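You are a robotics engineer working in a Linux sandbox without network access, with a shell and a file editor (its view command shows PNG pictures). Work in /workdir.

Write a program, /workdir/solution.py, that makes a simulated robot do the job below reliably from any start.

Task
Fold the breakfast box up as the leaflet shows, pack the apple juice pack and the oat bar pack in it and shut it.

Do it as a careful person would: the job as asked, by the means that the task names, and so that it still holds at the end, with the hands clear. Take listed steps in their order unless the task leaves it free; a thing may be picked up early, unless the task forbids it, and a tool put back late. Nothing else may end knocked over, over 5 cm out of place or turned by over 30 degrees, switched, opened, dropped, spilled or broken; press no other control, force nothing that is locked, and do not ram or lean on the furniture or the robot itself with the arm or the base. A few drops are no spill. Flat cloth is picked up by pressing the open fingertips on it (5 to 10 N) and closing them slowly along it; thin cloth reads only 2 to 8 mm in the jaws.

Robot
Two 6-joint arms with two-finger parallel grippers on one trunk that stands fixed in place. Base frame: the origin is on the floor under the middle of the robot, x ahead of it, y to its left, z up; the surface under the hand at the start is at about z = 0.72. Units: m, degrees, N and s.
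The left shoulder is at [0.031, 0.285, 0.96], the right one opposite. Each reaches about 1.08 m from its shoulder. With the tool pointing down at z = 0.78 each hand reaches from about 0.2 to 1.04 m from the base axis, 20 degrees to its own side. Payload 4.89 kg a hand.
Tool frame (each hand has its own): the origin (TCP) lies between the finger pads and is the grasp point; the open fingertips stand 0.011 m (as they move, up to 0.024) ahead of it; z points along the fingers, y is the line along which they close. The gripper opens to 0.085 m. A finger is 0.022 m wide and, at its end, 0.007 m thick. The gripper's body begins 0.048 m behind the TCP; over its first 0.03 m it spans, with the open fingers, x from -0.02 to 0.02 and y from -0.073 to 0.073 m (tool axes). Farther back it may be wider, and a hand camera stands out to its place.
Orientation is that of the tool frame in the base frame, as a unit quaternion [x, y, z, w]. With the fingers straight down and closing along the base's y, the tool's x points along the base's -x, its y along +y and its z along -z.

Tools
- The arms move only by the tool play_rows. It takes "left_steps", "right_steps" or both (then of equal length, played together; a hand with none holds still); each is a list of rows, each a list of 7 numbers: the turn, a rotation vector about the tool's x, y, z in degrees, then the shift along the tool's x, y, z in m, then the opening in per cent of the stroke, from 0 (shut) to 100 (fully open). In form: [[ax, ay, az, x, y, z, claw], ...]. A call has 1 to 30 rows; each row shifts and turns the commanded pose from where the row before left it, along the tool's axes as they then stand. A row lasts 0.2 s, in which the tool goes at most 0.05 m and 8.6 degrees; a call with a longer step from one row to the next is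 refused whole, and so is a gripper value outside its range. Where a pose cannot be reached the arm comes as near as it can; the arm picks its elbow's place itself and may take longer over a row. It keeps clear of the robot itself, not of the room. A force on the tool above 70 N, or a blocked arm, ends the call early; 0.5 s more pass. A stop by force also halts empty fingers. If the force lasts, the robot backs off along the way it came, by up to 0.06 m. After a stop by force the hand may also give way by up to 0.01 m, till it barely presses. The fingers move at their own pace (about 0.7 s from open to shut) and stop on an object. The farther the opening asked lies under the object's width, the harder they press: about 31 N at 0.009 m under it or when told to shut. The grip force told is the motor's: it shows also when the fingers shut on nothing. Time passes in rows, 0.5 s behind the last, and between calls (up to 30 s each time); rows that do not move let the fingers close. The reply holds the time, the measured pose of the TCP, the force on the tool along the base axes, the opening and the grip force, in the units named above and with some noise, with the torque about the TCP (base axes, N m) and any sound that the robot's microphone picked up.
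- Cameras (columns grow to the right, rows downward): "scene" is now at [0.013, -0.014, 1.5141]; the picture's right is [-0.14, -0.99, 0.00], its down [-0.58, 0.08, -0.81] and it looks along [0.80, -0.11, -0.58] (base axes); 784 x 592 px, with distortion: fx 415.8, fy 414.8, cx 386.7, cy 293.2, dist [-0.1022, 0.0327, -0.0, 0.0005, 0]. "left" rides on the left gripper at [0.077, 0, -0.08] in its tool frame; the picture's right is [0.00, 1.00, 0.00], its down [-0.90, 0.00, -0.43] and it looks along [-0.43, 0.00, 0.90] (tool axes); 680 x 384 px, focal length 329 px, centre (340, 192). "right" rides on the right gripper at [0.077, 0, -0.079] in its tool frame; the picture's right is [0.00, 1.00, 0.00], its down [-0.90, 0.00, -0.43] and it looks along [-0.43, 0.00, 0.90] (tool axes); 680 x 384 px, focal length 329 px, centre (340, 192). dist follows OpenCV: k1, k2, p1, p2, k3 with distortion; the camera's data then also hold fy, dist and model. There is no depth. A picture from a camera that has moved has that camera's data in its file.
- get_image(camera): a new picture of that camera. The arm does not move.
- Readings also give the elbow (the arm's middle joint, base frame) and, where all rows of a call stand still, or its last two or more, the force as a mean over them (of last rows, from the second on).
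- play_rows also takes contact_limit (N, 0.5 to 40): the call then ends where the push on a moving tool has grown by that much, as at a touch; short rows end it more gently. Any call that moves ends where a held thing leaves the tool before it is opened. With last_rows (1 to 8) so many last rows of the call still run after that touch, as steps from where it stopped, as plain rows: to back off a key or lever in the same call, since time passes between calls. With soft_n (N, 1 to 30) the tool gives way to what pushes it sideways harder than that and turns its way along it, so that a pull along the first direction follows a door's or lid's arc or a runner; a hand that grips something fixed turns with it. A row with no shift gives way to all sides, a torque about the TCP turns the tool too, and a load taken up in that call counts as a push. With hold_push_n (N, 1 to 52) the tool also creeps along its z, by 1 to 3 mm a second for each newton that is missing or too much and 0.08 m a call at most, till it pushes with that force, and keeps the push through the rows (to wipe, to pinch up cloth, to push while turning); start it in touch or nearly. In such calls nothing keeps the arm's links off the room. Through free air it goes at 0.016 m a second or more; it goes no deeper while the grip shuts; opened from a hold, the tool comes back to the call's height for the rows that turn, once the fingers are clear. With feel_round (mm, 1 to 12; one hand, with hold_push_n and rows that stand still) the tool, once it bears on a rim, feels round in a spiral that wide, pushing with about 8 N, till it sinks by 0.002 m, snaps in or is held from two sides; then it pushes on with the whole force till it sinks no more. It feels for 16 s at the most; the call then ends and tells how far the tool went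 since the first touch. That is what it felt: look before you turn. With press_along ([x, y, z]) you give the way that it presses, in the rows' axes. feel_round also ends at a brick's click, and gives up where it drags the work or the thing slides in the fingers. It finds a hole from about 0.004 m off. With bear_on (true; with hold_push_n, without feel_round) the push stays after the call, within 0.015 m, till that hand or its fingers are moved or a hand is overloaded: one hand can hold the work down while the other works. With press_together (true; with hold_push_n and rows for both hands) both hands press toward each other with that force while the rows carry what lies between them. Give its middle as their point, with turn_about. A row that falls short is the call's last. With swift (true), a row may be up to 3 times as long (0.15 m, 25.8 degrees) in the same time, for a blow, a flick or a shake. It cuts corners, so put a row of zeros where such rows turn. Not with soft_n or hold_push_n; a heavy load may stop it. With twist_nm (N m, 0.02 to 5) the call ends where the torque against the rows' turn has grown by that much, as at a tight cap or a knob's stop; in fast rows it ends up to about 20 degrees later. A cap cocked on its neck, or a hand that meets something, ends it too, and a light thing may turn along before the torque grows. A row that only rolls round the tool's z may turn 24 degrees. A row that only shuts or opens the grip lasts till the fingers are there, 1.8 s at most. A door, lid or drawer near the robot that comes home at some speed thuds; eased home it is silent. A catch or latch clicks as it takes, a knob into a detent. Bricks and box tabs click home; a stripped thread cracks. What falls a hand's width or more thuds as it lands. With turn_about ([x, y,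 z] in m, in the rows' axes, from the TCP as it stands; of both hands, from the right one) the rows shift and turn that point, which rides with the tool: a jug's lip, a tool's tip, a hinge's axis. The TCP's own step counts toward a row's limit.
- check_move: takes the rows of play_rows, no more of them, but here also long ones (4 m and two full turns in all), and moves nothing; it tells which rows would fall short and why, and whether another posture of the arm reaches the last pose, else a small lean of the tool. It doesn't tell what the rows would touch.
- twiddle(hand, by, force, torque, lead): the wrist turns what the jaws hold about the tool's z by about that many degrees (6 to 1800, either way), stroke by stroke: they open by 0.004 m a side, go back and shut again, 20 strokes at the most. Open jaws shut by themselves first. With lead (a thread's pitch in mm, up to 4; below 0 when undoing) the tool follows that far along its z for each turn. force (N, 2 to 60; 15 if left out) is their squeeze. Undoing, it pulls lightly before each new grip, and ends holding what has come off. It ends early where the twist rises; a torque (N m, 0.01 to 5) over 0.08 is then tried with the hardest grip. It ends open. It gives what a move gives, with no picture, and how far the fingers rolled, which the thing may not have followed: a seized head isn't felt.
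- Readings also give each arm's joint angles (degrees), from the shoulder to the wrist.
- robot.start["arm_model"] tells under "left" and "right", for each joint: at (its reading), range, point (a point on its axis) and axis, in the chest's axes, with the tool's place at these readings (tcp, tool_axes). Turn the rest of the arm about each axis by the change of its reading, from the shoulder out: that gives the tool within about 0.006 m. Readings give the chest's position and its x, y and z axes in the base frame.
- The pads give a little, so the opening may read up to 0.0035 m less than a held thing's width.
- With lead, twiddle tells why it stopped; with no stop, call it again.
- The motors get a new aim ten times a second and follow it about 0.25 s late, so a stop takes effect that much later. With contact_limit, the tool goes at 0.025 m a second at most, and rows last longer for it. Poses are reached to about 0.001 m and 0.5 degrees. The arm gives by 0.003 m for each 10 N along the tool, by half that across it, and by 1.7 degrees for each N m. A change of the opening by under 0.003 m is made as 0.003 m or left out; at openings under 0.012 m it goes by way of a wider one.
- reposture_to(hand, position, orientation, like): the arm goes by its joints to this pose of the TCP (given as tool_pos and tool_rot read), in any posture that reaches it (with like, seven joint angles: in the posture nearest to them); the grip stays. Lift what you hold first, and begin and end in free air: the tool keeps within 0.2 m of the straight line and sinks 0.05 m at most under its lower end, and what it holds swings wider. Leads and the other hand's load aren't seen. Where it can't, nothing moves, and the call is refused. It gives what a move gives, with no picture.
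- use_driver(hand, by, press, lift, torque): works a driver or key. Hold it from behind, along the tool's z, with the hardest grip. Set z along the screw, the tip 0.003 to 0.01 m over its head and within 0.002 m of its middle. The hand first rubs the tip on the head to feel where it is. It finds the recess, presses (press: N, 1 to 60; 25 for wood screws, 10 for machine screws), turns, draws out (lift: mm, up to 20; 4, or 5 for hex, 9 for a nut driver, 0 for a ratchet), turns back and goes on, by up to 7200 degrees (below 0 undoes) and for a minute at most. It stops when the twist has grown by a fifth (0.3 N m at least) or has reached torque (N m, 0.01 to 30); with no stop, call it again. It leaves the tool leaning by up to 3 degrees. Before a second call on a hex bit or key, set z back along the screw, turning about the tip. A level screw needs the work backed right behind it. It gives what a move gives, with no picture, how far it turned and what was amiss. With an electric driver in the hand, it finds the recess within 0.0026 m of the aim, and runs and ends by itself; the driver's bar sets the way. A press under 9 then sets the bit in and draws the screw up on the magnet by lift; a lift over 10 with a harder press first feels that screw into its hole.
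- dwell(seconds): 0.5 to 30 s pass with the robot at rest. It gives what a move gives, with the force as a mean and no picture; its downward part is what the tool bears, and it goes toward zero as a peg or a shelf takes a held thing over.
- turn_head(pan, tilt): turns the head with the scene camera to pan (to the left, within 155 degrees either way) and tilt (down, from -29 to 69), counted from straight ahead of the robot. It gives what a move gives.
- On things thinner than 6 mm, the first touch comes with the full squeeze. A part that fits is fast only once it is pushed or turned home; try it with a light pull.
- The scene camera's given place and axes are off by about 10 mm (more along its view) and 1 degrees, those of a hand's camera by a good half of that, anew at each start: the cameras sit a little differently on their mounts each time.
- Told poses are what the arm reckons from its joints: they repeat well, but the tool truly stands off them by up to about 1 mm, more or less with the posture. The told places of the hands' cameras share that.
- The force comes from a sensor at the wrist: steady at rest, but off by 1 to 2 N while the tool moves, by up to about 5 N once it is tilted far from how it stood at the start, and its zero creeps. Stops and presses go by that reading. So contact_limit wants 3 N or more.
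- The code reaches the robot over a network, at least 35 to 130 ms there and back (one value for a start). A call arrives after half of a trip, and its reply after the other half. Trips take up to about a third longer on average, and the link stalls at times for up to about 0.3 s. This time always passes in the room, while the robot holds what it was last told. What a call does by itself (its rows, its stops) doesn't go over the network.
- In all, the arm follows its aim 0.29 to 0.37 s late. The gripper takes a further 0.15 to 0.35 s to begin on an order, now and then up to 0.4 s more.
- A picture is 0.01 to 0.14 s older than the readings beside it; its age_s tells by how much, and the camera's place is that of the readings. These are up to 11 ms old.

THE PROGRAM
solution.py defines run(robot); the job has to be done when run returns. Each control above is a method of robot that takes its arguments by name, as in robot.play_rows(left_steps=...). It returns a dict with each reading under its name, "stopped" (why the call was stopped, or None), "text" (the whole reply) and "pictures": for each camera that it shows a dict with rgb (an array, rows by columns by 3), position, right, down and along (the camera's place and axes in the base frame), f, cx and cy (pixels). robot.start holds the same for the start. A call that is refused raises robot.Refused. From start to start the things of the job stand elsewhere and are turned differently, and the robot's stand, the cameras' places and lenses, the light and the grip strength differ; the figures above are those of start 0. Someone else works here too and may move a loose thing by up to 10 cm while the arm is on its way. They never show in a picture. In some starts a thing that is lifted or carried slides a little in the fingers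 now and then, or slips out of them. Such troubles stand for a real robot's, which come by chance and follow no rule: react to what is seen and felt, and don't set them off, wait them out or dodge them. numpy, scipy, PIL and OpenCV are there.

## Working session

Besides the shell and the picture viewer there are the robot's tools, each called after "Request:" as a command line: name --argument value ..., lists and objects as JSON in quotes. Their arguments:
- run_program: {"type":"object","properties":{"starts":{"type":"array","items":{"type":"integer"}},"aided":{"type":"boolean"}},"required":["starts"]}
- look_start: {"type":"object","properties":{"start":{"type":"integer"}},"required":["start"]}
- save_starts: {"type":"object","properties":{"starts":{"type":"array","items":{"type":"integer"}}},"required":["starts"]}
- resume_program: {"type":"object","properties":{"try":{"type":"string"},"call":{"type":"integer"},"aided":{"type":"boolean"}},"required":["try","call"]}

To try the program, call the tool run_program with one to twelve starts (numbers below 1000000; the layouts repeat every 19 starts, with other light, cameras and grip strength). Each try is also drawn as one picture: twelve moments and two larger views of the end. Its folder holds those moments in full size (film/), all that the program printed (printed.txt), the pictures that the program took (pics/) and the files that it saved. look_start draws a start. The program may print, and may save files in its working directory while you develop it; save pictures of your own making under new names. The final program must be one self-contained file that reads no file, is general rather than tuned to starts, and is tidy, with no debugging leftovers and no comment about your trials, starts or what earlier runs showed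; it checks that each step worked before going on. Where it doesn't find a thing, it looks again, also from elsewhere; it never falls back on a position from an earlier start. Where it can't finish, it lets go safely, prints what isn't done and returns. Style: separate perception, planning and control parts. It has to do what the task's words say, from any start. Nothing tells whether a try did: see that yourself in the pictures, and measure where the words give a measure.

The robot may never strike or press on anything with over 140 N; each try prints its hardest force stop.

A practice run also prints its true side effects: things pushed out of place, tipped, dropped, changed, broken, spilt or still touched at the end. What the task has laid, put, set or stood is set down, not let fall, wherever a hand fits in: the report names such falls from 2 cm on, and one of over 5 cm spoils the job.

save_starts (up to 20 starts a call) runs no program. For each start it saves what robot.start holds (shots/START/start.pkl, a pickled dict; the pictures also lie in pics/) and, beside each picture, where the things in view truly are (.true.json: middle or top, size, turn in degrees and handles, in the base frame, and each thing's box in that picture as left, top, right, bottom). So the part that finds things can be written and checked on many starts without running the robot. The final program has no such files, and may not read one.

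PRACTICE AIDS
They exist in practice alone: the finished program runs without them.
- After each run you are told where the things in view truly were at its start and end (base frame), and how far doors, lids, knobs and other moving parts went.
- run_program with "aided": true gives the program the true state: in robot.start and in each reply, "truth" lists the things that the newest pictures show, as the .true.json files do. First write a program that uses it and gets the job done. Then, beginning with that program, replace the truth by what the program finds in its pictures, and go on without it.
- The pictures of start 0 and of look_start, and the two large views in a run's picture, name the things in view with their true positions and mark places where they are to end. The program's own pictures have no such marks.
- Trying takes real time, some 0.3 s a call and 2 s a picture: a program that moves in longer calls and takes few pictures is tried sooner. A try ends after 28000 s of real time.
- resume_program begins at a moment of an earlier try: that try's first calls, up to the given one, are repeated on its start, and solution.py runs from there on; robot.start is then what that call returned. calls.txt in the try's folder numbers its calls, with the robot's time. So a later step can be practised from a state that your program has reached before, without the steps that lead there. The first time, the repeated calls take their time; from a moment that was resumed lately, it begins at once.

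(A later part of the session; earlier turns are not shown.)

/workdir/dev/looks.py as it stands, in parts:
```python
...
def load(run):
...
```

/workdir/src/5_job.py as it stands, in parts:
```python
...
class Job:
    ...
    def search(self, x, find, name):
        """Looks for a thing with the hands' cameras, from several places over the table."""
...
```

```bash
cd /workdir/runs && grep -v "squeeze:" 075_start315/log.txt | awk '/find_pack pack_juice/{f=1} f' | head -62 | cut -c1-150; echo; grep -v "^   " 075_start314/log.txt | sed -n 1,75p | cut -c1-170
```

```text
486 #57 find_pack pack_juice app ['scene'] 0.7578 0.2631 238.8 roll 0 err -2.2 -0.9 0.8
   490.3 straddle:1780<pick_up:1758 l n=16 e=[-0.1 -0.6 -0.9] F=[-0.1, 0.3, 0.3] w=73.3 g=0.1  
490 #58 find_pack pick_up app ['left'] 0.7584 0.2628 237.6 roll 0 err -1.6 -1.2 -0.4
   491.9 straddle:1780<pick_up:1758 l n=3 e=[ 0.1  0.  -0.1] F=[0.3, 0.2, 0.5] w=73.3 g=0.0  
492 #59 find_pack pick_up app ['left'] 0.7593 0.2632 236.4 roll 0 err -0.7 -0.8 -1.6
   493.1 straddle:1780<pick_up:1758 l n=1 e=[-0.2  0.3  0.3] F=[0.6, 0.1, 0.7] w=73.3 g=0.0  
493 #60 find_pack pick_up app ['left'] 0.7585 0.2617 236.4 roll 0 err -1.5 -2.3 -1.6
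   495.5 straddle:1780<pick_up:1758 l n=7 e=[0.7 0.2 0.4] F=[0.6, 0.0, 0.4] w=73.3 g=0.0  
496 #61 find_pack pick_up app ['left'] 0.7600 0.2634 237.6 roll 0 err 0.0 -0.6 -0.4
515 #62 memorise put_in_box None
   518.1 pick_up:1762<put_in_box:1834 l n=2 e=[-0.5 -0.4  0.2] F=[0.8, 0.3, -1.3] w=47.1 g=3.1  
   519.2 pick_up:1763<put_in_box:1834 l n=2 e=[ 0.3 -0.2 -0.5] F=[0.6, 0.1, -1.6] w=47.1 g=2.9  
519 #63 sees_held pick_up True
519 #64 locate put_in_box 0.5526 -0.0016 -90.9 err -0.4 -0.6 0.1 l=-34/-33
   521.5 reach:1512<put_in_box:1837 l n=14 e=[ 90.9 253.  -24.5] F=[0.5, 0.0, 0.3] w=46.0 g=0.1  stopped in row 5 (left hand): the held thing left the
   525.1 reach:1512<put_in_box:1837 l n=10 e=[0.5 1.1 0.3] F=[0.7, 0.3, 0.2] w=46.0 g=0.0  
525 #65 locate reach 0.5520 -0.0019 -90.7 err -1.0 -0.9 0.3 l=-33/-33
525 #66 sees_held still_carries False
525 #67 find_pack put_in_box None
   533.0 park:1520<find_in_box:1847 l n=17 e=[-0.2 -1.4  0.9] F=[0.8, 0.0, 0.1] w=85.1 g=0.0 r n=17 e=[0.3 0.4 0.4] F=[-0.4, 0.2, -0.6] w=85.1 g=0.1  
533 #68 find_pack find_in_box app ['scene'] 0.7339 0.2562 238.8 roll 0 err -3.1 -0.8 0.8
   534.2 relax:1358<withdraw:1485 l n=1 e=[0. 0. 0.] F=[0.6, 0.0, 0.2] w=85.1 g=0.1  
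   535.7 withdraw:1486<attempt:1459 l n=4 e=[0.  0.  0.1] F=[0.7, -0.1, 0.3] w=85.1 g=0.1  
   537.6 withdraw:1487<attempt:1459 l n=6 e=[ 0.1  0.2 -0.3] F=[0.5, 0.4, 0.0] w=85.1 g=0.0  
   538.5 relax:1358<withdraw:1485 r n=1 e=[0. 0. 0.] F=[-0.6, 0.0, -0.8] w=85.1 g=0.0  
   540.0 withdraw:1486<attempt:1459 r n=4 e=[0. 0. 0.] F=[-0.6, 0.2, -0.8] w=85.1 g=0.0  
   541.9 withdraw:1487<attempt:1459 r n=6 e=[ 0.4  0.1 -0.2] F=[-0.3, -0.2, -1.1] w=85.1 g=0.1  
   543.8 park:1520<withdraw:1488 l n=5 e=[ 0.1 -0.6 -0.4] F=[0.5, 0.3, 0.3] w=85.1 g=0.1 r n=5 e=[-0.2 -0.3 -0.1] F=[-0.5, 0.0, 0.0] w=85.1 g=0.0  
544 #69 find_pack pack_juice app ['scene'] 0.7341 0.2563 238.8 roll 0 err -2.9 -0.7 0.8
   548.0 straddle:1780<pick_up:1758 l n=16 e=[ 0.3 -0.5  0.9] F=[0.6, -0.1, 0.6] w=73.3 g=0.1  
548 #70 find_pack pick_up app ['left'] 0.7360 0.2552 235.2 roll 0 err -1.0 -1.8 -2.8
   549.7 straddle:1780<pick_up:1758 l n=3 e=[-0.1 -0.2  0. ] F=[0.9, 0.2, 1.1] w=73.3 g=0.0  
550 #71 find_pack pick_up app ['left'] 0.7363 0.2560 235.2 roll 0 err -0.7 -1.0 -2.8
   551.0 straddle:1780<pick_up:1758 l n=2 e=[ 0.4 -0.3 -0.6] F=[0.7, 0.0, 0.7] w=73.3 g=0.0  
551 #72 find_pack pick_up app ['left'] 0.7361 0.2551 236.4 roll 0 err -0.9 -1.9 -1.6
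   553.2 straddle:1780<pick_up:1758 l n=6 e=[-0.2 -0.1 -0.1] F=[0.5, 0.3, 0.6] w=73.3 g=0.1  
553 #73 find_pack pick_up app ['left'] 0.7362 0.2551 236.4 roll 0 err -0.8 -1.9 -1.6
573 #74 memorise put_in_box None
   576.2 pick_up:1762<put_in_box:1834 l n=2 e=[-0.1 -0.2  0. ] F=[0.9, 0.6, -1.1] w=46.7 g=2.6  
   577.5 pick_up:1763<put_in_box:1834 l n=2 e=[-0.1  0.5  0.2] F=[0.8, 0.4, -1.1] w=46.7 g=3.5  
578 #75 sees_held pick_up True
578 #76 locate put_in_box 0.5526 -0.0017 -90.9 err -0.4 -0.7 0.1 l=-33/-33
   582.5 reach:1512<put_in_box:1837 l n=14 e=[-0.8  2.1  1.3] F=[0.6, 0.2, -1.0] w=46.7 g=3.2  
582 #77 locate reach 0.5523 -0.0016 -90.8 err -0.7 -0.6 0.2 l=-34/-33
582 #78 sees_held still_carries True
   585.0 put_in_box:1839<pack_juice:1868 l n=1 e=[ 0.1 -1.  -0.4] F=[0.4, 0.2, -1.2] w=46.7 g=3.5  
   586.1 set_down:1804<put_in_box:1840 l n=2 e=[-0.1  0.3  0.2] F=[0.5, 0.7, -0.7] w=46.7 g=3.0  
   588.0 lower:1810<set_down:1805 l n=6 e=[ 0.1 -0.1  0.4] F=[0.7, 0.4, -0.7] w=46.7 g=3.3  
   589.9 lower:1812<set_down:1805 l n=4 e=[0. 0. 0.] F=[0.7, 0.5, 0.2] w=51.7 g=0.0  
   591.4 lower:1813<set_down:1805 l n=4 e=[ 0.1 -0.9 -0.1] F=[0.8, 0.7, 0.1] w=51.7 g=0.1  
   593.7 put_in_box:1841<pack_juice:1868 l n=4 e=[ 0.7  0.1 -0.4] F=[0.7, 0.5, 0.1] w=51.7 g=0.1  
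594 #79 find_pack put_in_box app ['left'] 0.5261 -0.0035 90.0 roll 0 err -9.9 -3.5 1.0
   598.1 park:1520<find_in_box:1847 l n=17 e=[ 0.3 -0.1  0.2] F=[0.7, 0.3, 0.2] w=85.1 g=0.0 r n=17 e=[ 0.1 -0.1 -0.1] F=[0.0, -0.2, -0.3] w=85.1 g=0.
598 #80 locate fold_wing 0.5531 -0.0010 -91.1 err -0.9 0.0 -0.1 l=-35
   602.4 reach:1512<fold_wing:1881 l n=14 e=[-1.1 -1.4 -1.5] F=[0.9, -0.3, 0.1] w=37.6 g=0.0 r n=14 e=[-0.2 -0.6 -1.4] F=[0.8, -2.5, -1.7] w=0.0 g=31.
602 #81 locate reach 0.5534 -0.0016 -91.0 err -0.6 -0.6 0.0 l=-33/-33
   604.7 fold_wing:1883<attempt:1456 l n=4 e=[0.7 0.9 0.3] F=[0.7, -0.4, 0.1] w=37.6 g=0.1  
   607.0 fold_wing:1884<attempt:1456 l n=4 e=[ 0.   0.  -0.1] F=[0.8, -1.2, -0.2] w=2.7 g=34.2  
   610.7 fold_wing:1885<attempt:1456 r n=15 e=[-0.6 -0.4  0.6] F=[-0.4, -4.0, -1.7] w=0.0 g=30.9  
   618.6 fold_wing:1887<attempt:1456 r n=8 e=[ 0.3 -0.5 -0.8] F=[0.9, -2.6, -1.7] w=0.0 g=31.3  
   620.7 fold_wing:1888<attempt:1456 l n=4 e=[0.1 0.2 0.2] F=[0.9, -0.7, -0.3] w=38.0 g=0.1  
   622.2 fold_wing:1889<attempt:1456 l n=4 e=[-0.3  0.3 -0.3] F=[1.0, -0.7, -0.1] w=38.0 g=0.0  

3 #0 find_blank attempt 0.7229 0.0262 -89.8 err 7.9 -4.8 -0.8 
7 #1 calibrate attempt 0.7144 0.0278 -89.5 err -0.6 -3.2 -0.5 
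10 #2 calibrate attempt 0.7146 0.0297 -89.4 err -0.4 -1.3 -0.4 
14 #3 calibrate attempt 0.7140 0.0300 -89.2 err -1.0 -1.0 -0.2 
14 #4 find_edge attempt 0.5490 -90.00
18 #5 find_pack make_room oat ['scene'] 0.6741 -0.2644 341.4 roll 0 err 0.1 1.6 -0.6
18 #6 find_pack make_room app ['scene'] 0.7309 0.3635 141.6 roll 0 err -2.1 -3.5 5.6
18 #7 find_clutter attempt 44240
22 #8 find_pack pick_up oat ['right'] 0.6735 -0.2649 340.2 roll 0 err -0.5 1.1 -1.8
24 #9 find_pack pick_up oat ['right'] 0.6742 -0.2652 341.4 roll 0 err 0.2 0.8 -0.6
25 #10 find_pack pick_up oat ['right'] 0.6736 -0.2649 341.4 roll 0 err -0.4 1.1 -0.6
28 #11 find_pack pick_up oat ['right'] 0.6735 -0.2645 341.4 roll 0 err -0.5 1.5 -0.6
56 #12 memorise put_aside None
60 #13 sees_held pick_up True
63 #14 sees_held still_carries True
74 #15 find_pack put_aside oat ['scene'] 0.8008 -0.2758 341.4 roll 0 err -1.2 2.2 -0.6
78 #16 locate drag_blank 0.7144 0.0300 -89.2 err -0.6 -1.0 -0.2 
87 #17 locate slide 0.5876 -0.0008 -88.9 err -0.4 -0.8 0.1 
88 #18 locate drag_blank 0.5877 -0.0007 -88.8 err -0.3 -0.7 0.2 
94 #19 locate slide 0.5865 -0.0003 -89.6 err -0.5 -0.3 0.4 
98 #20 locate get_under_lid 0.5866 0.0001 -89.5 err -0.4 0.1 0.5 
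119 #21 locate get_under_lid 0.5696 -0.0003 -90.4 err -12.4 -0.3 -0.4 bw=57/18 l=-10/0
130 #22 locate fold_back_wall 0.5679 0.0006 -89.9 err -12.1 -0.4 0.1 bw=62/19 l=-18/0
154 #23 locate folding 0.5313 0.0003 -92.4 err -17.7 -1.7 2.6 bw=99/86 l=-23/-32 lbe=-38/-1 rbe=-6/-1
165 #24 locate slide 0.5769 -0.0001 -92.6 err -1.1 -1.1 0.4 bw=89/65 l=-28/-33 lbe=-11/-1 rbe=-12/-1
172 #25 locate slide 0.5860 -0.0009 -90.2 err -1.0 -0.9 -0.2 bw=104/65 l=-22/-32 lbe=-25/-1 rbe=-12/-1
178 #26 locate hold_at 0.5861 -0.0009 -90.2 err -0.9 -0.9 -0.2 bw=99/65 l=-23/-32 lbe=-36/-1 rbe=-9/-1
199 #27 locate folding 0.5888 -0.0017 -89.3 err -1.2 -0.7 -0.3 fw=92/93 bw=82/65 l=-15/-32 lfe=-35/-37 lbe=-41/-1 rfe=-38 rbe=-8/-1
207 #28 locate hold_at 0.5883 -0.0009 -89.2 err -0.7 -0.9 -0.2 fw=92/93 bw=93/65 l=-23/-32 lfe=-35/-37 lbe=-38/-1 rfe=-38/-37 rbe=-12/-1
236 #29 locate folding 0.5904 -0.0006 -88.3 err -0.6 -0.6 -0.3 fw=81/83 bw=81/76 l=-26/-32 lfe=-34/-37 lbe=-38/-1 rfe=85/90 rbe=78/82
243 #30 locate reach 0.5903 0.0000 -88.4 err -0.7 0.0 -0.4 fw=82/83 bw=80/76 l=-33/-32 lfe=-36/-37 lbe=-15/-1 rfe=84/90 rbe=78/82
251 #31 locate slide 0.5875 0.0002 -89.3 err -1.5 0.2 -0.3 fw=82/83 bw=76/75 l=-33/-32 lfe=-37/-37 lbe=-10/-1 rfe=82/90 rbe=81/82
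257 #32 locate hold_at 0.5873 0.0005 -89.3 err -1.7 0.5 -0.3 fw=82/83 bw=85/75 l=-36/-32 lfe=-37/-37 lbe=-24/-1 rfe=83/90 rbe=78/82
286 #33 locate folding 0.5878 0.0004 -89.3 err -1.2 0.4 -0.3 fw=83/85 bw=72/73 l=-31/-32 lfe=89/89 lbe=82/84 rfe=79/90 rbe=79/82
297 #34 locate slide 0.5798 0.0000 -90.1 err -1.2 0.0 -0.1 fw=84/85 bw=72/73 l=-32/-32 lfe=90/89 lbe=81/84 rfe=81/90 rbe=80/82
304 #35 locate hold_at 0.5798 0.0005 -90.2 err -1.2 0.5 -0.2 fw=84/85 bw=74/73 l=-9/-32 lfe=89/89 lbe=81/84 rfe=85/90 rbe=79/82
323 #36 locate get_under_side_wall 0.5798 -0.0004 -90.0 err -1.2 -0.4 -0.0 fw=92/90 bw=77/77 l=-30/-29 lfe=89/89 lbe=80/84 rfe=86/90 rbe=80/82
388 #37 locate folding 0.5816 0.0008 -90.1 err -1.4 -0.2 -0.1 fw=87/90 bw=87/88 l=-28/-30 lfe=81/90 lbe=80/90 low=89/90 lwt=91/88 liw=90/92 rfe=86/90 rbe=77/82
397 #38 locate reach 0.5819 0.0007 -90.2 err -1.1 -0.3 -0.2 fw=88/90 bw=87/88 l=-29/-30 rfe=85/90 rbe=78/82
405 #39 locate hold_at 0.5818 0.0005 -90.0 err -1.2 -0.5 0.0 fw=89/90 bw=87/88 l=-29/-30 rfe=84/90 rbe=78/82
425 #40 locate get_under_side_wall 0.5820 0.0004 -90.3 err -1.0 -0.6 -0.3 fw=88/90 bw=90/90 l=-29/-30 rfe=85/90 rbe=78/82
466 #41 locate folding 0.5827 0.0008 -89.9 err -1.3 -0.2 0.1 fw=91/90 bw=88/89 l=-28/-30 rfe=84/90 rbe=79/90 row=89/90 rwt=91/94 riw=90/86
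478 #42 locate slide 0.6222 -0.0007 -90.3 err -0.8 0.3 -0.3 l=-31/-30
483 #43 find_pack pack_bar oat ['scene'] 0.8015 -0.2767 342.6 roll 0 err -0.5 1.3 0.6
486 #44 find_pack pick_up oat ['right'] 0.8013 -0.2779 341.4 roll 0 err -0.7 0.1 -0.6
488 #45 find_pack pick_up oat ['right'] 0.8018 -0.2776 341.4 roll 0 err -0.2 0.4 -0.6
489 #46 find_pack pick_up oat ['right'] 0.8015 -0.2772 340.2 roll 0 err -0.5 0.8 -1.8
492 #47 find_pack pick_up oat ['right'] 0.8017 -0.2768 341.4 roll 0 err -0.3 1.2 -0.6
513 #48 memorise put_in_box None
518 #49 sees_held pick_up True
518 #50 locate put_in_box 0.6230 -0.0008 -90.5 err -0.0 0.2 -0.5 l=-32/-30
524 #51 locate reach 0.6223 -0.0007 -90.7 err -0.7 0.3 -0.7 l=-31/-30
524 #52 sees_held still_carries True
534 #53 find_pack put_in_box oat ['right'] 0.6231 0.0028 88.8 roll 0 err 0.1 0.8 -1.2
542 #54 locate reach 0.6218 -0.0006 -90.5 err -1.2 0.4 -0.5 l=-33/-30
555 #55 locate pack_bar 0.6363 -0.0006 -90.5 err -1.7 0.4 0.5 l=-36/-30
555 #56 find_pack pack_bar None
560 #57 find_pack find_in_box None
563 #58 find_pack find_pack oat ['left', 'right'] 0.6782 0.0091 91.2 roll 0 err 2.2 8.1 2.2
566 #59 find_pack pack_juice app ['scene'] 0.7312 0.3633 142.8 roll 0 err -1.8 -3.7 6.8
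569 #60 find_pack pick_up app ['left'] 0.7325 0.3658 137.4 roll 0 err -0.5 -1.2 1.4
570 #61 find_pack pick_up app ['left'] 0.7317 0.3664 138.6 roll 0 err -1.3 -0.6 2.6
572 #62 find_pack pick_up app ['left'] 0.7309 0.3667 138.6 roll 0 err -2.1 -0.3 2.6
575 #63 find_pack pick_up app ['left'] 0.7316 0.3657 138.6 roll 0 err -1.4 -1.3 2.6
596 #64 memorise put_in_box None
603 #65 sees_held pick_up False
609 #66 find_pack put_in_box app ['left'] 0.7309 0.3652 139.8 roll 0 err -0.1 -0.8 1.8
610 #67 find_pack pick_up app ['left'] 0.7302 0.3654 139.8 roll 0 err -0.8 -0.6 1.8
612 #68 find_pack pick_up app ['left'] 0.7301 0.3654 141.0 roll 0 err -0.9 -0.6 3.0
614 #69 find_pack pick_up app ['left'] 0.7291 0.3658 139.8 roll 0 err -1.9 -0.2 1.8
616 #70 find_pack pick_up app ['left'] 0.7302 0.3646 139.8 roll 0 err -0.8 -1.4 1.8
643 #71 memorise put_in_box None
648 #72 sees_held pick_up True
648 #73 locate put_in_box 0.6363 -0.0014 -90.5 err -1.7 -0.4 0.5 l=-34/-30
653 #74 locate reach 0.6360 -0.0014 -90.2 err -2.0 -0.4 0.8 l=-34/-30
```

```bash
cd /workdir && awk '$1>=94 && $1<=156' runs/075_start314/log.txt | cut -c1-200; echo; awk '$1>=94 && $1<=130' runs/075_start324/log.txt | head -3 >/dev/null; grep -A14 -m1 "get_under_lid" runs/075_start324/log.txt | cut -c1-200; python3 dev/looks.py 075_start314 "[20,21,22,23]"
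```

```text
   94.2 slide:1549<drag_blank:1565 l n=1 e=[-0.3  0.2 -2.2] F=[0.2, 0.8, -0.4] w=0.0 g=17.1 r n=1 e=[-0.1 -0.1 -0.6] F=[0.0, -0.4, -0.5] w=0.0 g=16.9  
94 #19 locate slide 0.5865 -0.0003 -89.6 err -0.5 -0.3 0.4 
   98.1 get_under_lid:1641<fold_back_wall:1628 l n=12 e=[0.5 0.1 0.2] F=[0.3, 0.6, 0.1] w=43.2 g=0.1 r n=12 e=[-0.4 -1.4 -1. ] F=[1.9, -1.9, 0.4] w=0.0 g=17.1  
98 #20 locate get_under_lid 0.5866 0.0001 -89.5 err -0.4 0.1 0.5 
   99.7 hold_down:1525<get_under_lid:1644 l n=1 e=[ 0.3 -0.3 -0. ] F=[0.0, 0.8, 0.4] w=43.2 g=0.1  
   101.1 hold_down:1526<get_under_lid:1644 l n=3 e=[-0.4  0.2  1.4] F=[-0.2, 0.9, 4.6] w=43.2 g=0.5  
   103.5 bear_on:1531<hold_down:1527 l n=4 e=[ 1.  -0.2 -0.8] F=[-0.5, 1.1, 10.2] w=44.0 g=0.9  
   105.5 rock:1658<get_under_lid:1645 l n=6 e=[-1.8 -0.3 -2.1] F=[-4.4, 1.4, 11.2] w=44.8 g=3.5  
   107.4 get_under_lid:1646<fold_back_wall:1628 r n=2 e=[-0.1  0.7 -0.6] F=[2.4, -1.9, 0.6] w=0.0 g=17.0  
   109.4 rock:1658<get_under_lid:1647 l n=6 e=[5.4 0.2 1. ] F=[-0.6, 4.0, 23.3] w=46.4 g=8.9  
   112.8 get_under_lid:1648<fold_back_wall:1628 r n=10 e=[-0.2 -0.6 -0.2] F=[3.6, -1.9, -0.2] w=0.0 g=17.3  
   119.3 get_under_lid:1650<fold_back_wall:1628 r n=6 e=[-0.3 -0.5  1.2] F=[2.2, -2.0, 0.8] w=0.0 g=17.0  
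119 #21 locate get_under_lid 0.5696 -0.0003 -90.4 err -12.4 -0.3 -0.4 bw=57/18 l=-10/0
   121.8 let_go:1539<fold_back_wall:1631 l n=1 e=[ -2.3   0.3 -14.7] F=[-0.6, 0.3, -0.3] w=47.2 g=0.1  
   125.0 fold_back_wall:1632<attempt:1456 l n=12 e=[0.5 0.3 0.6] F=[-0.6, 0.7, 0.5] w=51.2 g=0.0  
   126.0 hold_down:1525<fold_back_wall:1633 l n=1 e=[-0.3  0.1 -0.3] F=[-0.7, 0.5, 1.1] w=51.2 g=0.1  
   127.4 hold_down:1526<fold_back_wall:1633 l n=3 e=[ 0.1 -0.1  0.1] F=[-0.9, 0.5, 1.2] w=51.2 g=0.1  
   129.6 bear_on:1531<hold_down:1527 l n=4 e=[ 0.1 -0.4 -3.9] F=[-4.8, 1.7, 22.7] w=53.6 g=5.9  
130 #22 locate fold_back_wall 0.5679 0.0006 -89.9 err -12.1 -0.4 0.1 bw=62/19 l=-18/0
   137.7 fold_back_wall:1635<attempt:1456 r n=29 e=[ 9.3 -2.4  6.1] F=[19.3, -7.2, 11.1] w=0.0 g=17.1  
   139.1 overfold:1663<fold_back_wall:1636 r n=3 e=[3.5 0.1 1.9] F=[10.5, -3.0, 7.7] w=0.0 g=16.8  
   140.4 overfold:1663<fold_back_wall:1636 r n=3 e=[4.7 0.3 5.2] F=[11.1, -2.8, 15.3] w=0.0 g=17.1  
   141.6 overfold:1663<fold_back_wall:1636 r n=2 e=[4.9 0.1 7. ] F=[9.8, -2.6, 20.9] w=0.0 g=16.6  
   142.8 overfold:1663<fold_back_wall:1636 r n=2 e=[4.9 0.2 8. ] F=[8.8, -3.1, 24.4] w=0.0 g=17.1  
   144.0 overfold:1663<fold_back_wall:1636 r n=2 e=[4.6 0.4 8.4] F=[7.9, -3.3, 26.9] w=0.0 g=16.6  
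   154.2 fold_back_wall:1637<attempt:1456 r n=19 e=[-0.6  1.2 -1.3] F=[1.5, -0.5, 0.0] w=0.0 g=16.9  
154 #23 locate folding 0.5313 0.0003 -92.4 err -17.7 -1.7 2.6 bw=99/86 l=-23/-32 lbe=-38/-1 rbe=-6/-1

   112.3 get_under_lid:1641<fold_back_wall:1628 l n=12 e=[-0.4 -0.   0.1] F=[-0.1, 0.8, 0.6] w=42.5 g=0.1 r n=12 e=[ 0.1  0.1 -0.2] F=[1.6, 0.2, 1.8] w=0.0 g=27.8  
112 #24 locate get_under_lid 0.5873 0.0013 270.0 err 1.3 -0.7 -0.0 
   113.9 hold_down:1525<get_under_lid:1644 l n=1 e=[ 0.8 -0.  -0.1] F=[-1.2, 0.1, 0.8] w=42.5 g=0.0  
   115.2 hold_down:1526<get_under_lid:1644 l n=3 e=[-0.4 -0.1  2.2] F=[-1.0, 1.7, 5.2] w=42.5 g=0.7  
   116.7 bear_on:1531<hold_down:1527 l n=4 e=[ 0.2  0.  -0.2] F=[-2.7, 2.6, 11.9] w=42.9 g=2.1  
   118.7 rock:1658<get_under_lid:1645 l n=6 e=[-0.8  0.2 -0.9] F=[-3.7, 1.4, 11.8] w=43.1 g=3.3  
   119.8 get_under_lid:1646<fold_back_wall:1628 r n=2 e=[0.1 0.5 0.8] F=[1.1, -0.7, 1.3] w=0.0 g=28.1  
   122.4 rock:1658<get_under_lid:1647 l n=6 e=[ 3.6 -0.1  0.1] F=[-2.9, 4.0, 23.9] w=44.0 g=8.6  
   125.1 get_under_lid:1648<fold_back_wall:1628 r n=10 e=[-0.4 -0.7 -1. ] F=[2.4, 0.2, 0.5] w=0.0 g=28.0  
   131.4 get_under_lid:1650<fold_back_wall:1628 r n=6 e=[-0.8  1.5 -0.2] F=[2.3, 0.3, 0.6] w=0.0 g=28.1  
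131 #25 locate get_under_lid 0.5878 0.0004 269.8 err 1.8 -1.6 -0.2 bw=33/33 l=1/1
   133.1 let_go:1539<fold_back_wall:1631 l n=1 e=[ -1.4   0.1 -10. ] F=[-0.3, 0.3, -0.4] w=48.0 g=0.1  
   136.2 fold_back_wall:1632<attempt:1456 l n=12 e=[0.6 0.1 0.2] F=[0.7, 0.2, -0.2] w=51.3 g=0.0  
   137.1 hold_down:1525<fold_back_wall:1633 l n=1 e=[-0.6  0.1  0.4] F=[0.0, 0.6, 0.0] w=51.3 g=0.1  
   138.5 hold_down:1526<fold_back_wall:1633 l n=3 e=[0.5 0.1 1.9] F=[-0.5, 1.4, 3.8] w=51.3 g=0.4  
```

View /workdir/tmp/a.png

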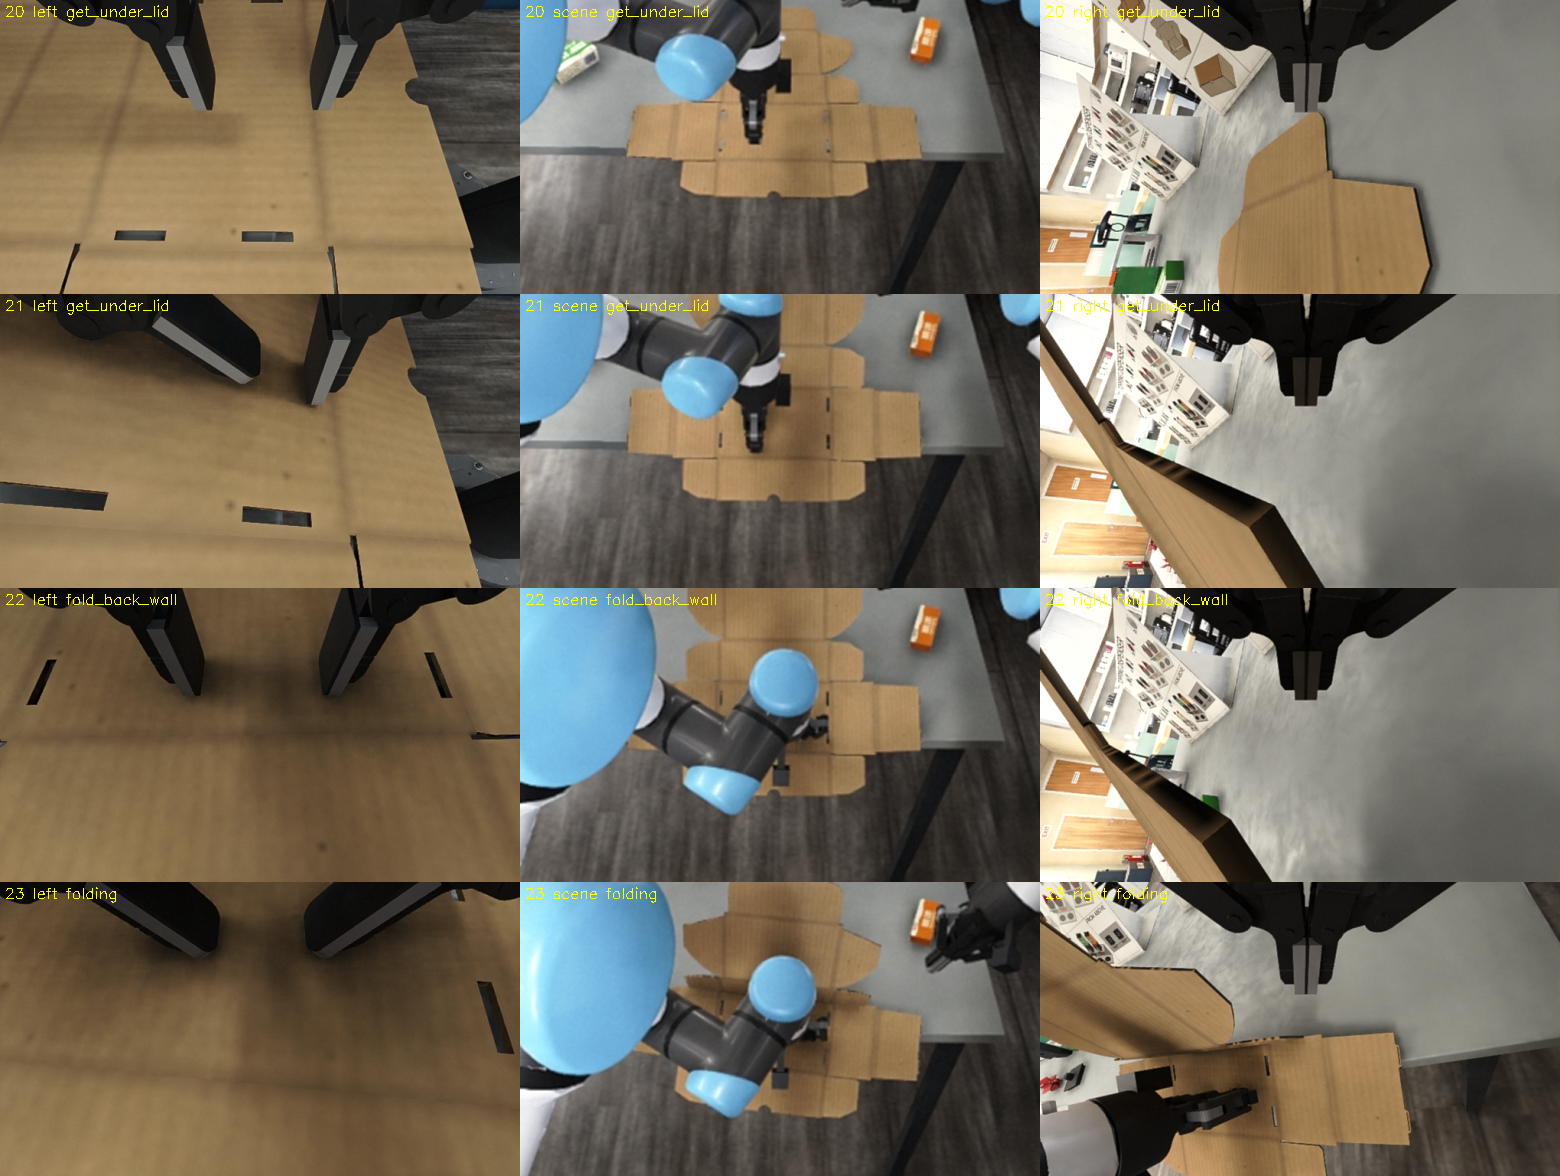

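```bash
cd /workdir/runs && for d in 05[6-9]* 06* 07[25]*; do [ -f $d/log.txt ] || continue; n=$(grep -c "rock:" $d/log.txt); [ $n -ge 2 ] || continue; python3 - "$d" <<'E'
import sys,re
d=sys.argv[1]; L=open(d+'/log.txt').read().split('\n')
i=[k for k,l in enumerate(L) if ' rock:' in l][:2]
f=lambda l:' '.join(re.search(r'e=\[(.*?)\] F=\[(.*?)\] w=(\S+) g=(\S+)',l).groups())
loc=[l for l in L[i[1]:] if ' locate ' in l][:3]
g=re.search(r'g=(\S+)',L[i[0]+1]).group(1)
er=lambda l:(re.search(r'err (\S+)',l) or [0,'?'])[1]+' '+(re.search(r'bw=\S+',l) or ['?'])[0]
print(d[:3],d[9:],'G',g,'|',re.sub(' +',' ',f(L[i[0]])),'|',re.sub(' +',' ',f(L[i[1]])),'|',*(er(l) for l in loc))
E
done
```

```text
059 19 G 33.5 | -0.6 -0.1 -1.9 -3.8, 1.1, 12.0 43.3 3.5 | 4.6 0. 1.1 -0.8, 3.4, 22.5 44.8 8.4 | -1.1 bw=34/33 -0.6 bw=34/33 -1.0 bw=88/88
059 21 G 28.9 | -0.5 0. -1. -3.8, 3.2, 12.1 43.7 2.8 |  3.7 -0.2 0.4 -3.1, 4.1, 23.8 45.8 9.9 | 0.4 bw=32/33 -0.4 bw=32/33 -0.2 bw=87/89
059 26 G 19.3 | -0.4 -0.1 -0.7 -2.7, 2.8, 13.5 43.6 2.9 |  3.5 -0.1 0.1 -1.7, 4.5, 23.6 45.4 9.1 | 1.1 bw=33/33 1.4 bw=33/33 0.9 bw=88/88
059 32 G 16.9 | -0.8 -0.1 -1.7 -3.7, 2.0, 11.6 44.4 2.6 |  3.9 -0.2 0.4 -1.7, 3.5, 22.6 47.3 7.7 | -0.1 bw=33/33 -1.0 bw=33/33 -0.9 bw=88/89
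072 304 G 23.3 | -0.7 0.2 -1.5 -2.5, 1.6, 11.8 43.5 3.8 |  4.3 -0.1 0.4 -1.3, 0.7, 22.2 45.4 8.3 | -0.8 bw=33/33 0.0 bw=33/33 -1.0 bw=89/89
072 305 G 3.2 | 8.4 0.6 0.1 1.4, 0.6, 2.5 41.6 0.1 | -0.3 0.4 -1.6 -2.2, 2.9, 12.2 43.2 3.2 | 1.4 bw=33/33 1.4 bw=33/33 -0.0 bw=87/88
072 306 G 27.6 | -0.5 0.1 -1.5 -5.1, 1.8, 12.2 43.7 3.5 |  3.4 -0.3 0.6 -1.3, 3.8, 21.8 44.5 8.1 | 0.0 bw=33/33 0.6 bw=33/33 -0.2 bw=88/89
072 307 G 17.3 | -0.8 0.2 -1.6 -4.9, 2.2, 11.0 44.5 3.1 |  4.4 -0.2 0.4 -0.7, 3.8, 23.3 46.7 9.5 | -0.8 bw=32/33 -0.7 bw=32/33 -1.3 bw=88/89
072 308 G 16.3 | -0.3 -0.2 -0.7 -2.6, 1.9, 11.8 43.9 3.3 |  3.6 -0.1 -0.2 -1.8, 2.8, 23.1 45.5 8.5 | 1.4 bw=32/33 1.5 bw=32/33 0.9 bw=88/88
072 309 G 23.4 | -0.5 -0.1 -1.7 -2.2, 0.9, 11.0 43.6 3.0 | 4.9 0.1 1. 0.7, 4.4, 23.3 43.6 7.5 | -0.4 bw=34/33 0.6 bw=34/34 -0.1 bw=88/89
075 310 G 25.3 | -1. -0.3 -1.3 -3.4, 2.3, 11.3 44.0 3.8 | 3.5 0.1 0.7 -2.5, 4.1, 23.3 44.8 8.6 | 0.4 bw=33/33 0.6 bw=33/33 0.3 bw=88/89
075 311 G 14.1 | -0.6 0.1 -0.9 -1.8, -0.5, 9.4 44.0 2.7 |  4.7 -0.4 -0. 0.9, 2.9, 23.4 45.9 7.2 | 0.6 bw=33/33 1.1 bw=33/33 0.8 bw=89/89
075 312 G 27.3 | -0.6 0. -1. -1.9, 2.2, 12.3 43.7 2.7 |  3.5 -0.2 0.2 -0.8, 3.6, 23.6 45.1 8.4 | 0.1 bw=32/33 0.6 bw=32/33 -0.2 bw=87/88
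075 313 G 33.8 | -0.2 -0.3 -1.2 -3.5, 1.5, 12.0 43.5 3.4 |  3.9 -0.1 0.7 -2.3, 3.6, 24.1 44.8 9.4 | -0.7 bw=33/33 0.1 bw=33/33 -0.7 bw=87/88
075 314 G 17.0 | -1.8 -0.3 -2.1 -4.4, 1.4, 11.2 44.8 3.5 | 5.4 0.2 1. -0.6, 4.0, 23.3 46.4 8.9 | -12.4 bw=57/18 -12.1 bw=62/19 -17.7 bw=99/86
075 315 G 31.4 | -0.3 -0.3 -1.3 -3.0, 3.0, 12.2 43.7 3.2 | 3.9 0.3 0.4 -1.6, 4.3, 23.4 44.5 8.2 | -0.3 bw=33/33 0.4 bw=33/33 -0.6 bw=88/88
075 316 G 16.7 | -0.7 0.1 -1.4 -4.0, 2.8, 11.1 43.5 3.0 |  4.4 -0.2 0.5 -1.0, 3.5, 22.6 45.4 9.0 | -0.6 bw=32/33 -0.5 bw=32/33 -1.1 bw=89/89
075 324 G 28.1 | -0.8 0.2 -0.9 -3.7, 1.4, 11.8 43.1 3.3 |  3.6 -0.1 0.1 -2.9, 4.0, 23.9 44.0 8.6 | 1.8 bw=33/33 2.5 bw=34/33 1.3 bw=87/88Traceback (most recent call last):
  File "<stdin>", line 5, in <module>
IndexError: list index out of range
Traceback (most recent call last):
  File "<stdin>", line 5, in <module>
IndexError: list index out of range
Traceback (most recent call last):
  File "<stdin>", line 5, in <module>
IndexError: list index out of range
Traceback (most recent call last):
  File "<stdin>", line 5, in <module>
IndexError: list index out of range
Traceback (most recent call last):
  File "<stdin>", line 5, in <module>
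IndexError: list index out of range
Traceback (most recent call last):
  File "<stdin>", line 5, in <module>
IndexError: list index out of range
Traceback (most recent call last):
  File "<stdin>", line 5, in <module>
IndexError: list index out of range
```

```bash
cd /workdir && awk '$1>=575 && $1<=609' runs/075_start314/log.txt | cut -c1-220 | tail -14; grep "find_pack put_in_box oat" runs/075_start312/log.txt; grep -A2 "find_pack put_in_box oat" runs/075_start312/log.txt | cut -c1-120 | tail -1; python3 - <<'E'
import json
for r,idx in ((314,range(63,68)),(315,range(61,69))):
    L=json.load(open(f'/workdir/runs/075_start{r}/looks.json'))
    for i in idx:
        l=L[i]; t=l['truth'].get('apple juice pack'); print(r,i,l['kind'],l['t'],t and (t['centre'],t['yaw'],t.get('tilt')),l['hands']['left'][0])
E
python3 dev/looks.py 075_start314 "[56,57,58,64,65]"; cp tmp/a.png tmp/b.png; python3 dev/looks.py 075_start312 "[i for i,l in enumerate(L) if l['caller'][1]=='put_in_box' and l['kind']=='find_pack']"; python3 -c "
import cv2,numpy as np
cv2.imwrite('tmp/a.png',np.vstack([cv2.imread('tmp/b.png'),cv2.imread('tmp/a.png')]))"
```

```text
   587.3 squeeze:1793<pick_up:1759 l n=4 e=[0. 0. 0.] F=[0.3, 0.3, 0.4] w=51.2 g=0.0  
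   588.9 squeeze:1794<pick_up:1759 l n=4 e=[0. 0. 0.] F=[0.0, 0.5, 0.5] w=48.0 g=1.2  
   590.5 squeeze:1793<pick_up:1759 l n=4 e=[0. 0. 0.] F=[0.3, 0.4, 0.3] w=50.8 g=0.1  
   592.3 squeeze:1794<pick_up:1759 l n=4 e=[0. 0. 0.] F=[0.3, 0.2, 0.2] w=47.6 g=1.6  
   593.9 squeeze:1793<pick_up:1759 l n=4 e=[0. 0. 0.] F=[0.4, 0.3, 0.1] w=50.8 g=0.0  
   596.2 squeeze:1794<pick_up:1759 l n=4 e=[0. 0. 0.] F=[0.6, 0.4, -0.1] w=47.6 g=4.4  
596 #64 memorise put_in_box None
   600.6 pick_up:1762<put_in_box:1834 l n=2 e=[-0.8 -0.6 -0.4] F=[0.3, 0.2, -0.6] w=55.6 g=0.1  stopped in row 2 (left hand): the held thing left the tool; the commanded pose is now the measured one
   601.6 pick_up:1762<put_in_box:1834 l n=1 e=[0.3 0.5 0.3] F=[0.0, 0.4, -0.5] w=45.6 g=0.0  
   602.8 pick_up:1763<put_in_box:1834 l n=2 e=[-0.9 -0.7 -0.2] F=[0.2, 0.3, -0.3] w=45.6 g=0.1  
603 #65 sees_held pick_up False
   607.5 pick_up:1767<put_in_box:1834 l n=4 e=[0. 0. 0.] F=[0.3, 0.8, -0.4] w=73.6 g=0.0  
   608.9 pick_up:1768<put_in_box:1834 l n=3 e=[-0.1  0.3  0.4] F=[0.0, 0.7, -0.4] w=73.6 g=0.0  
609 #66 find_pack put_in_box app ['left'] 0.7309 0.3652 139.8 roll 0 err -0.1 -0.8 1.8
398 #43 find_pack put_in_box oat ['right'] 0.5663 0.0029 90.0 roll 0 err -7.7 1.9 1.0
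403 #44 find_pack pack_juice app ['scene'] 0.9135 0.2606 -3.6 roll 0 err -1.5 -2.4 -0.6
314 63 find_pack 574.6 ([0.733, 0.367, 0.736], -44.0, 0) [0.7314, 0.3672, 0.7599]
314 64 memorise 596.2 ([0.733, 0.367, 0.736], -43.0, 0) [0.7315, 0.3673, 0.7601]
314 65 sees_held 602.8 ([0.731, 0.366, 0.736], -42.0, 0) [0.73, 0.366, 0.7997]
314 66 find_pack 608.9 ([0.731, 0.366, 0.736], -42.0, 0) [0.7299, 0.3663, 0.9104]
314 67 find_pack 610.2 ([0.731, 0.366, 0.736], -42.0, 0) [0.7315, 0.3654, 0.9194]
315 61 find_pack 495.5 ([0.76, 0.264, 0.736], 58.0, 0) [0.7592, 0.2619, 0.7603]
315 62 memorise 514.7 ([0.76, 0.264, 0.736], 58.0, 0) [0.7591, 0.2621, 0.7601]
315 63 sees_held 519.2 ([0.76, 0.263, 0.775], 58.0, 1) [0.7588, 0.2615, 0.7994]
315 64 locate 519.2 ([0.76, 0.263, 0.775], 58.0, 1) [0.7588, 0.2615, 0.7994]
315 65 locate 525.1 ([0.737, 0.257, 0.736], 58.0, 0) [0.541, -0.0003, 0.8579]
315 66 sees_held 525.1 ([0.737, 0.257, 0.736], 58.0, 0) [0.541, -0.0003, 0.8579]
315 67 find_pack 525.1 ([0.737, 0.257, 0.736], 58.0, 0) [0.541, -0.0003, 0.8579]
315 68 find_pack 533.0 ([0.737, 0.257, 0.736], 58.0, 0) [0.4698, 0.3786, 0.9909]
```

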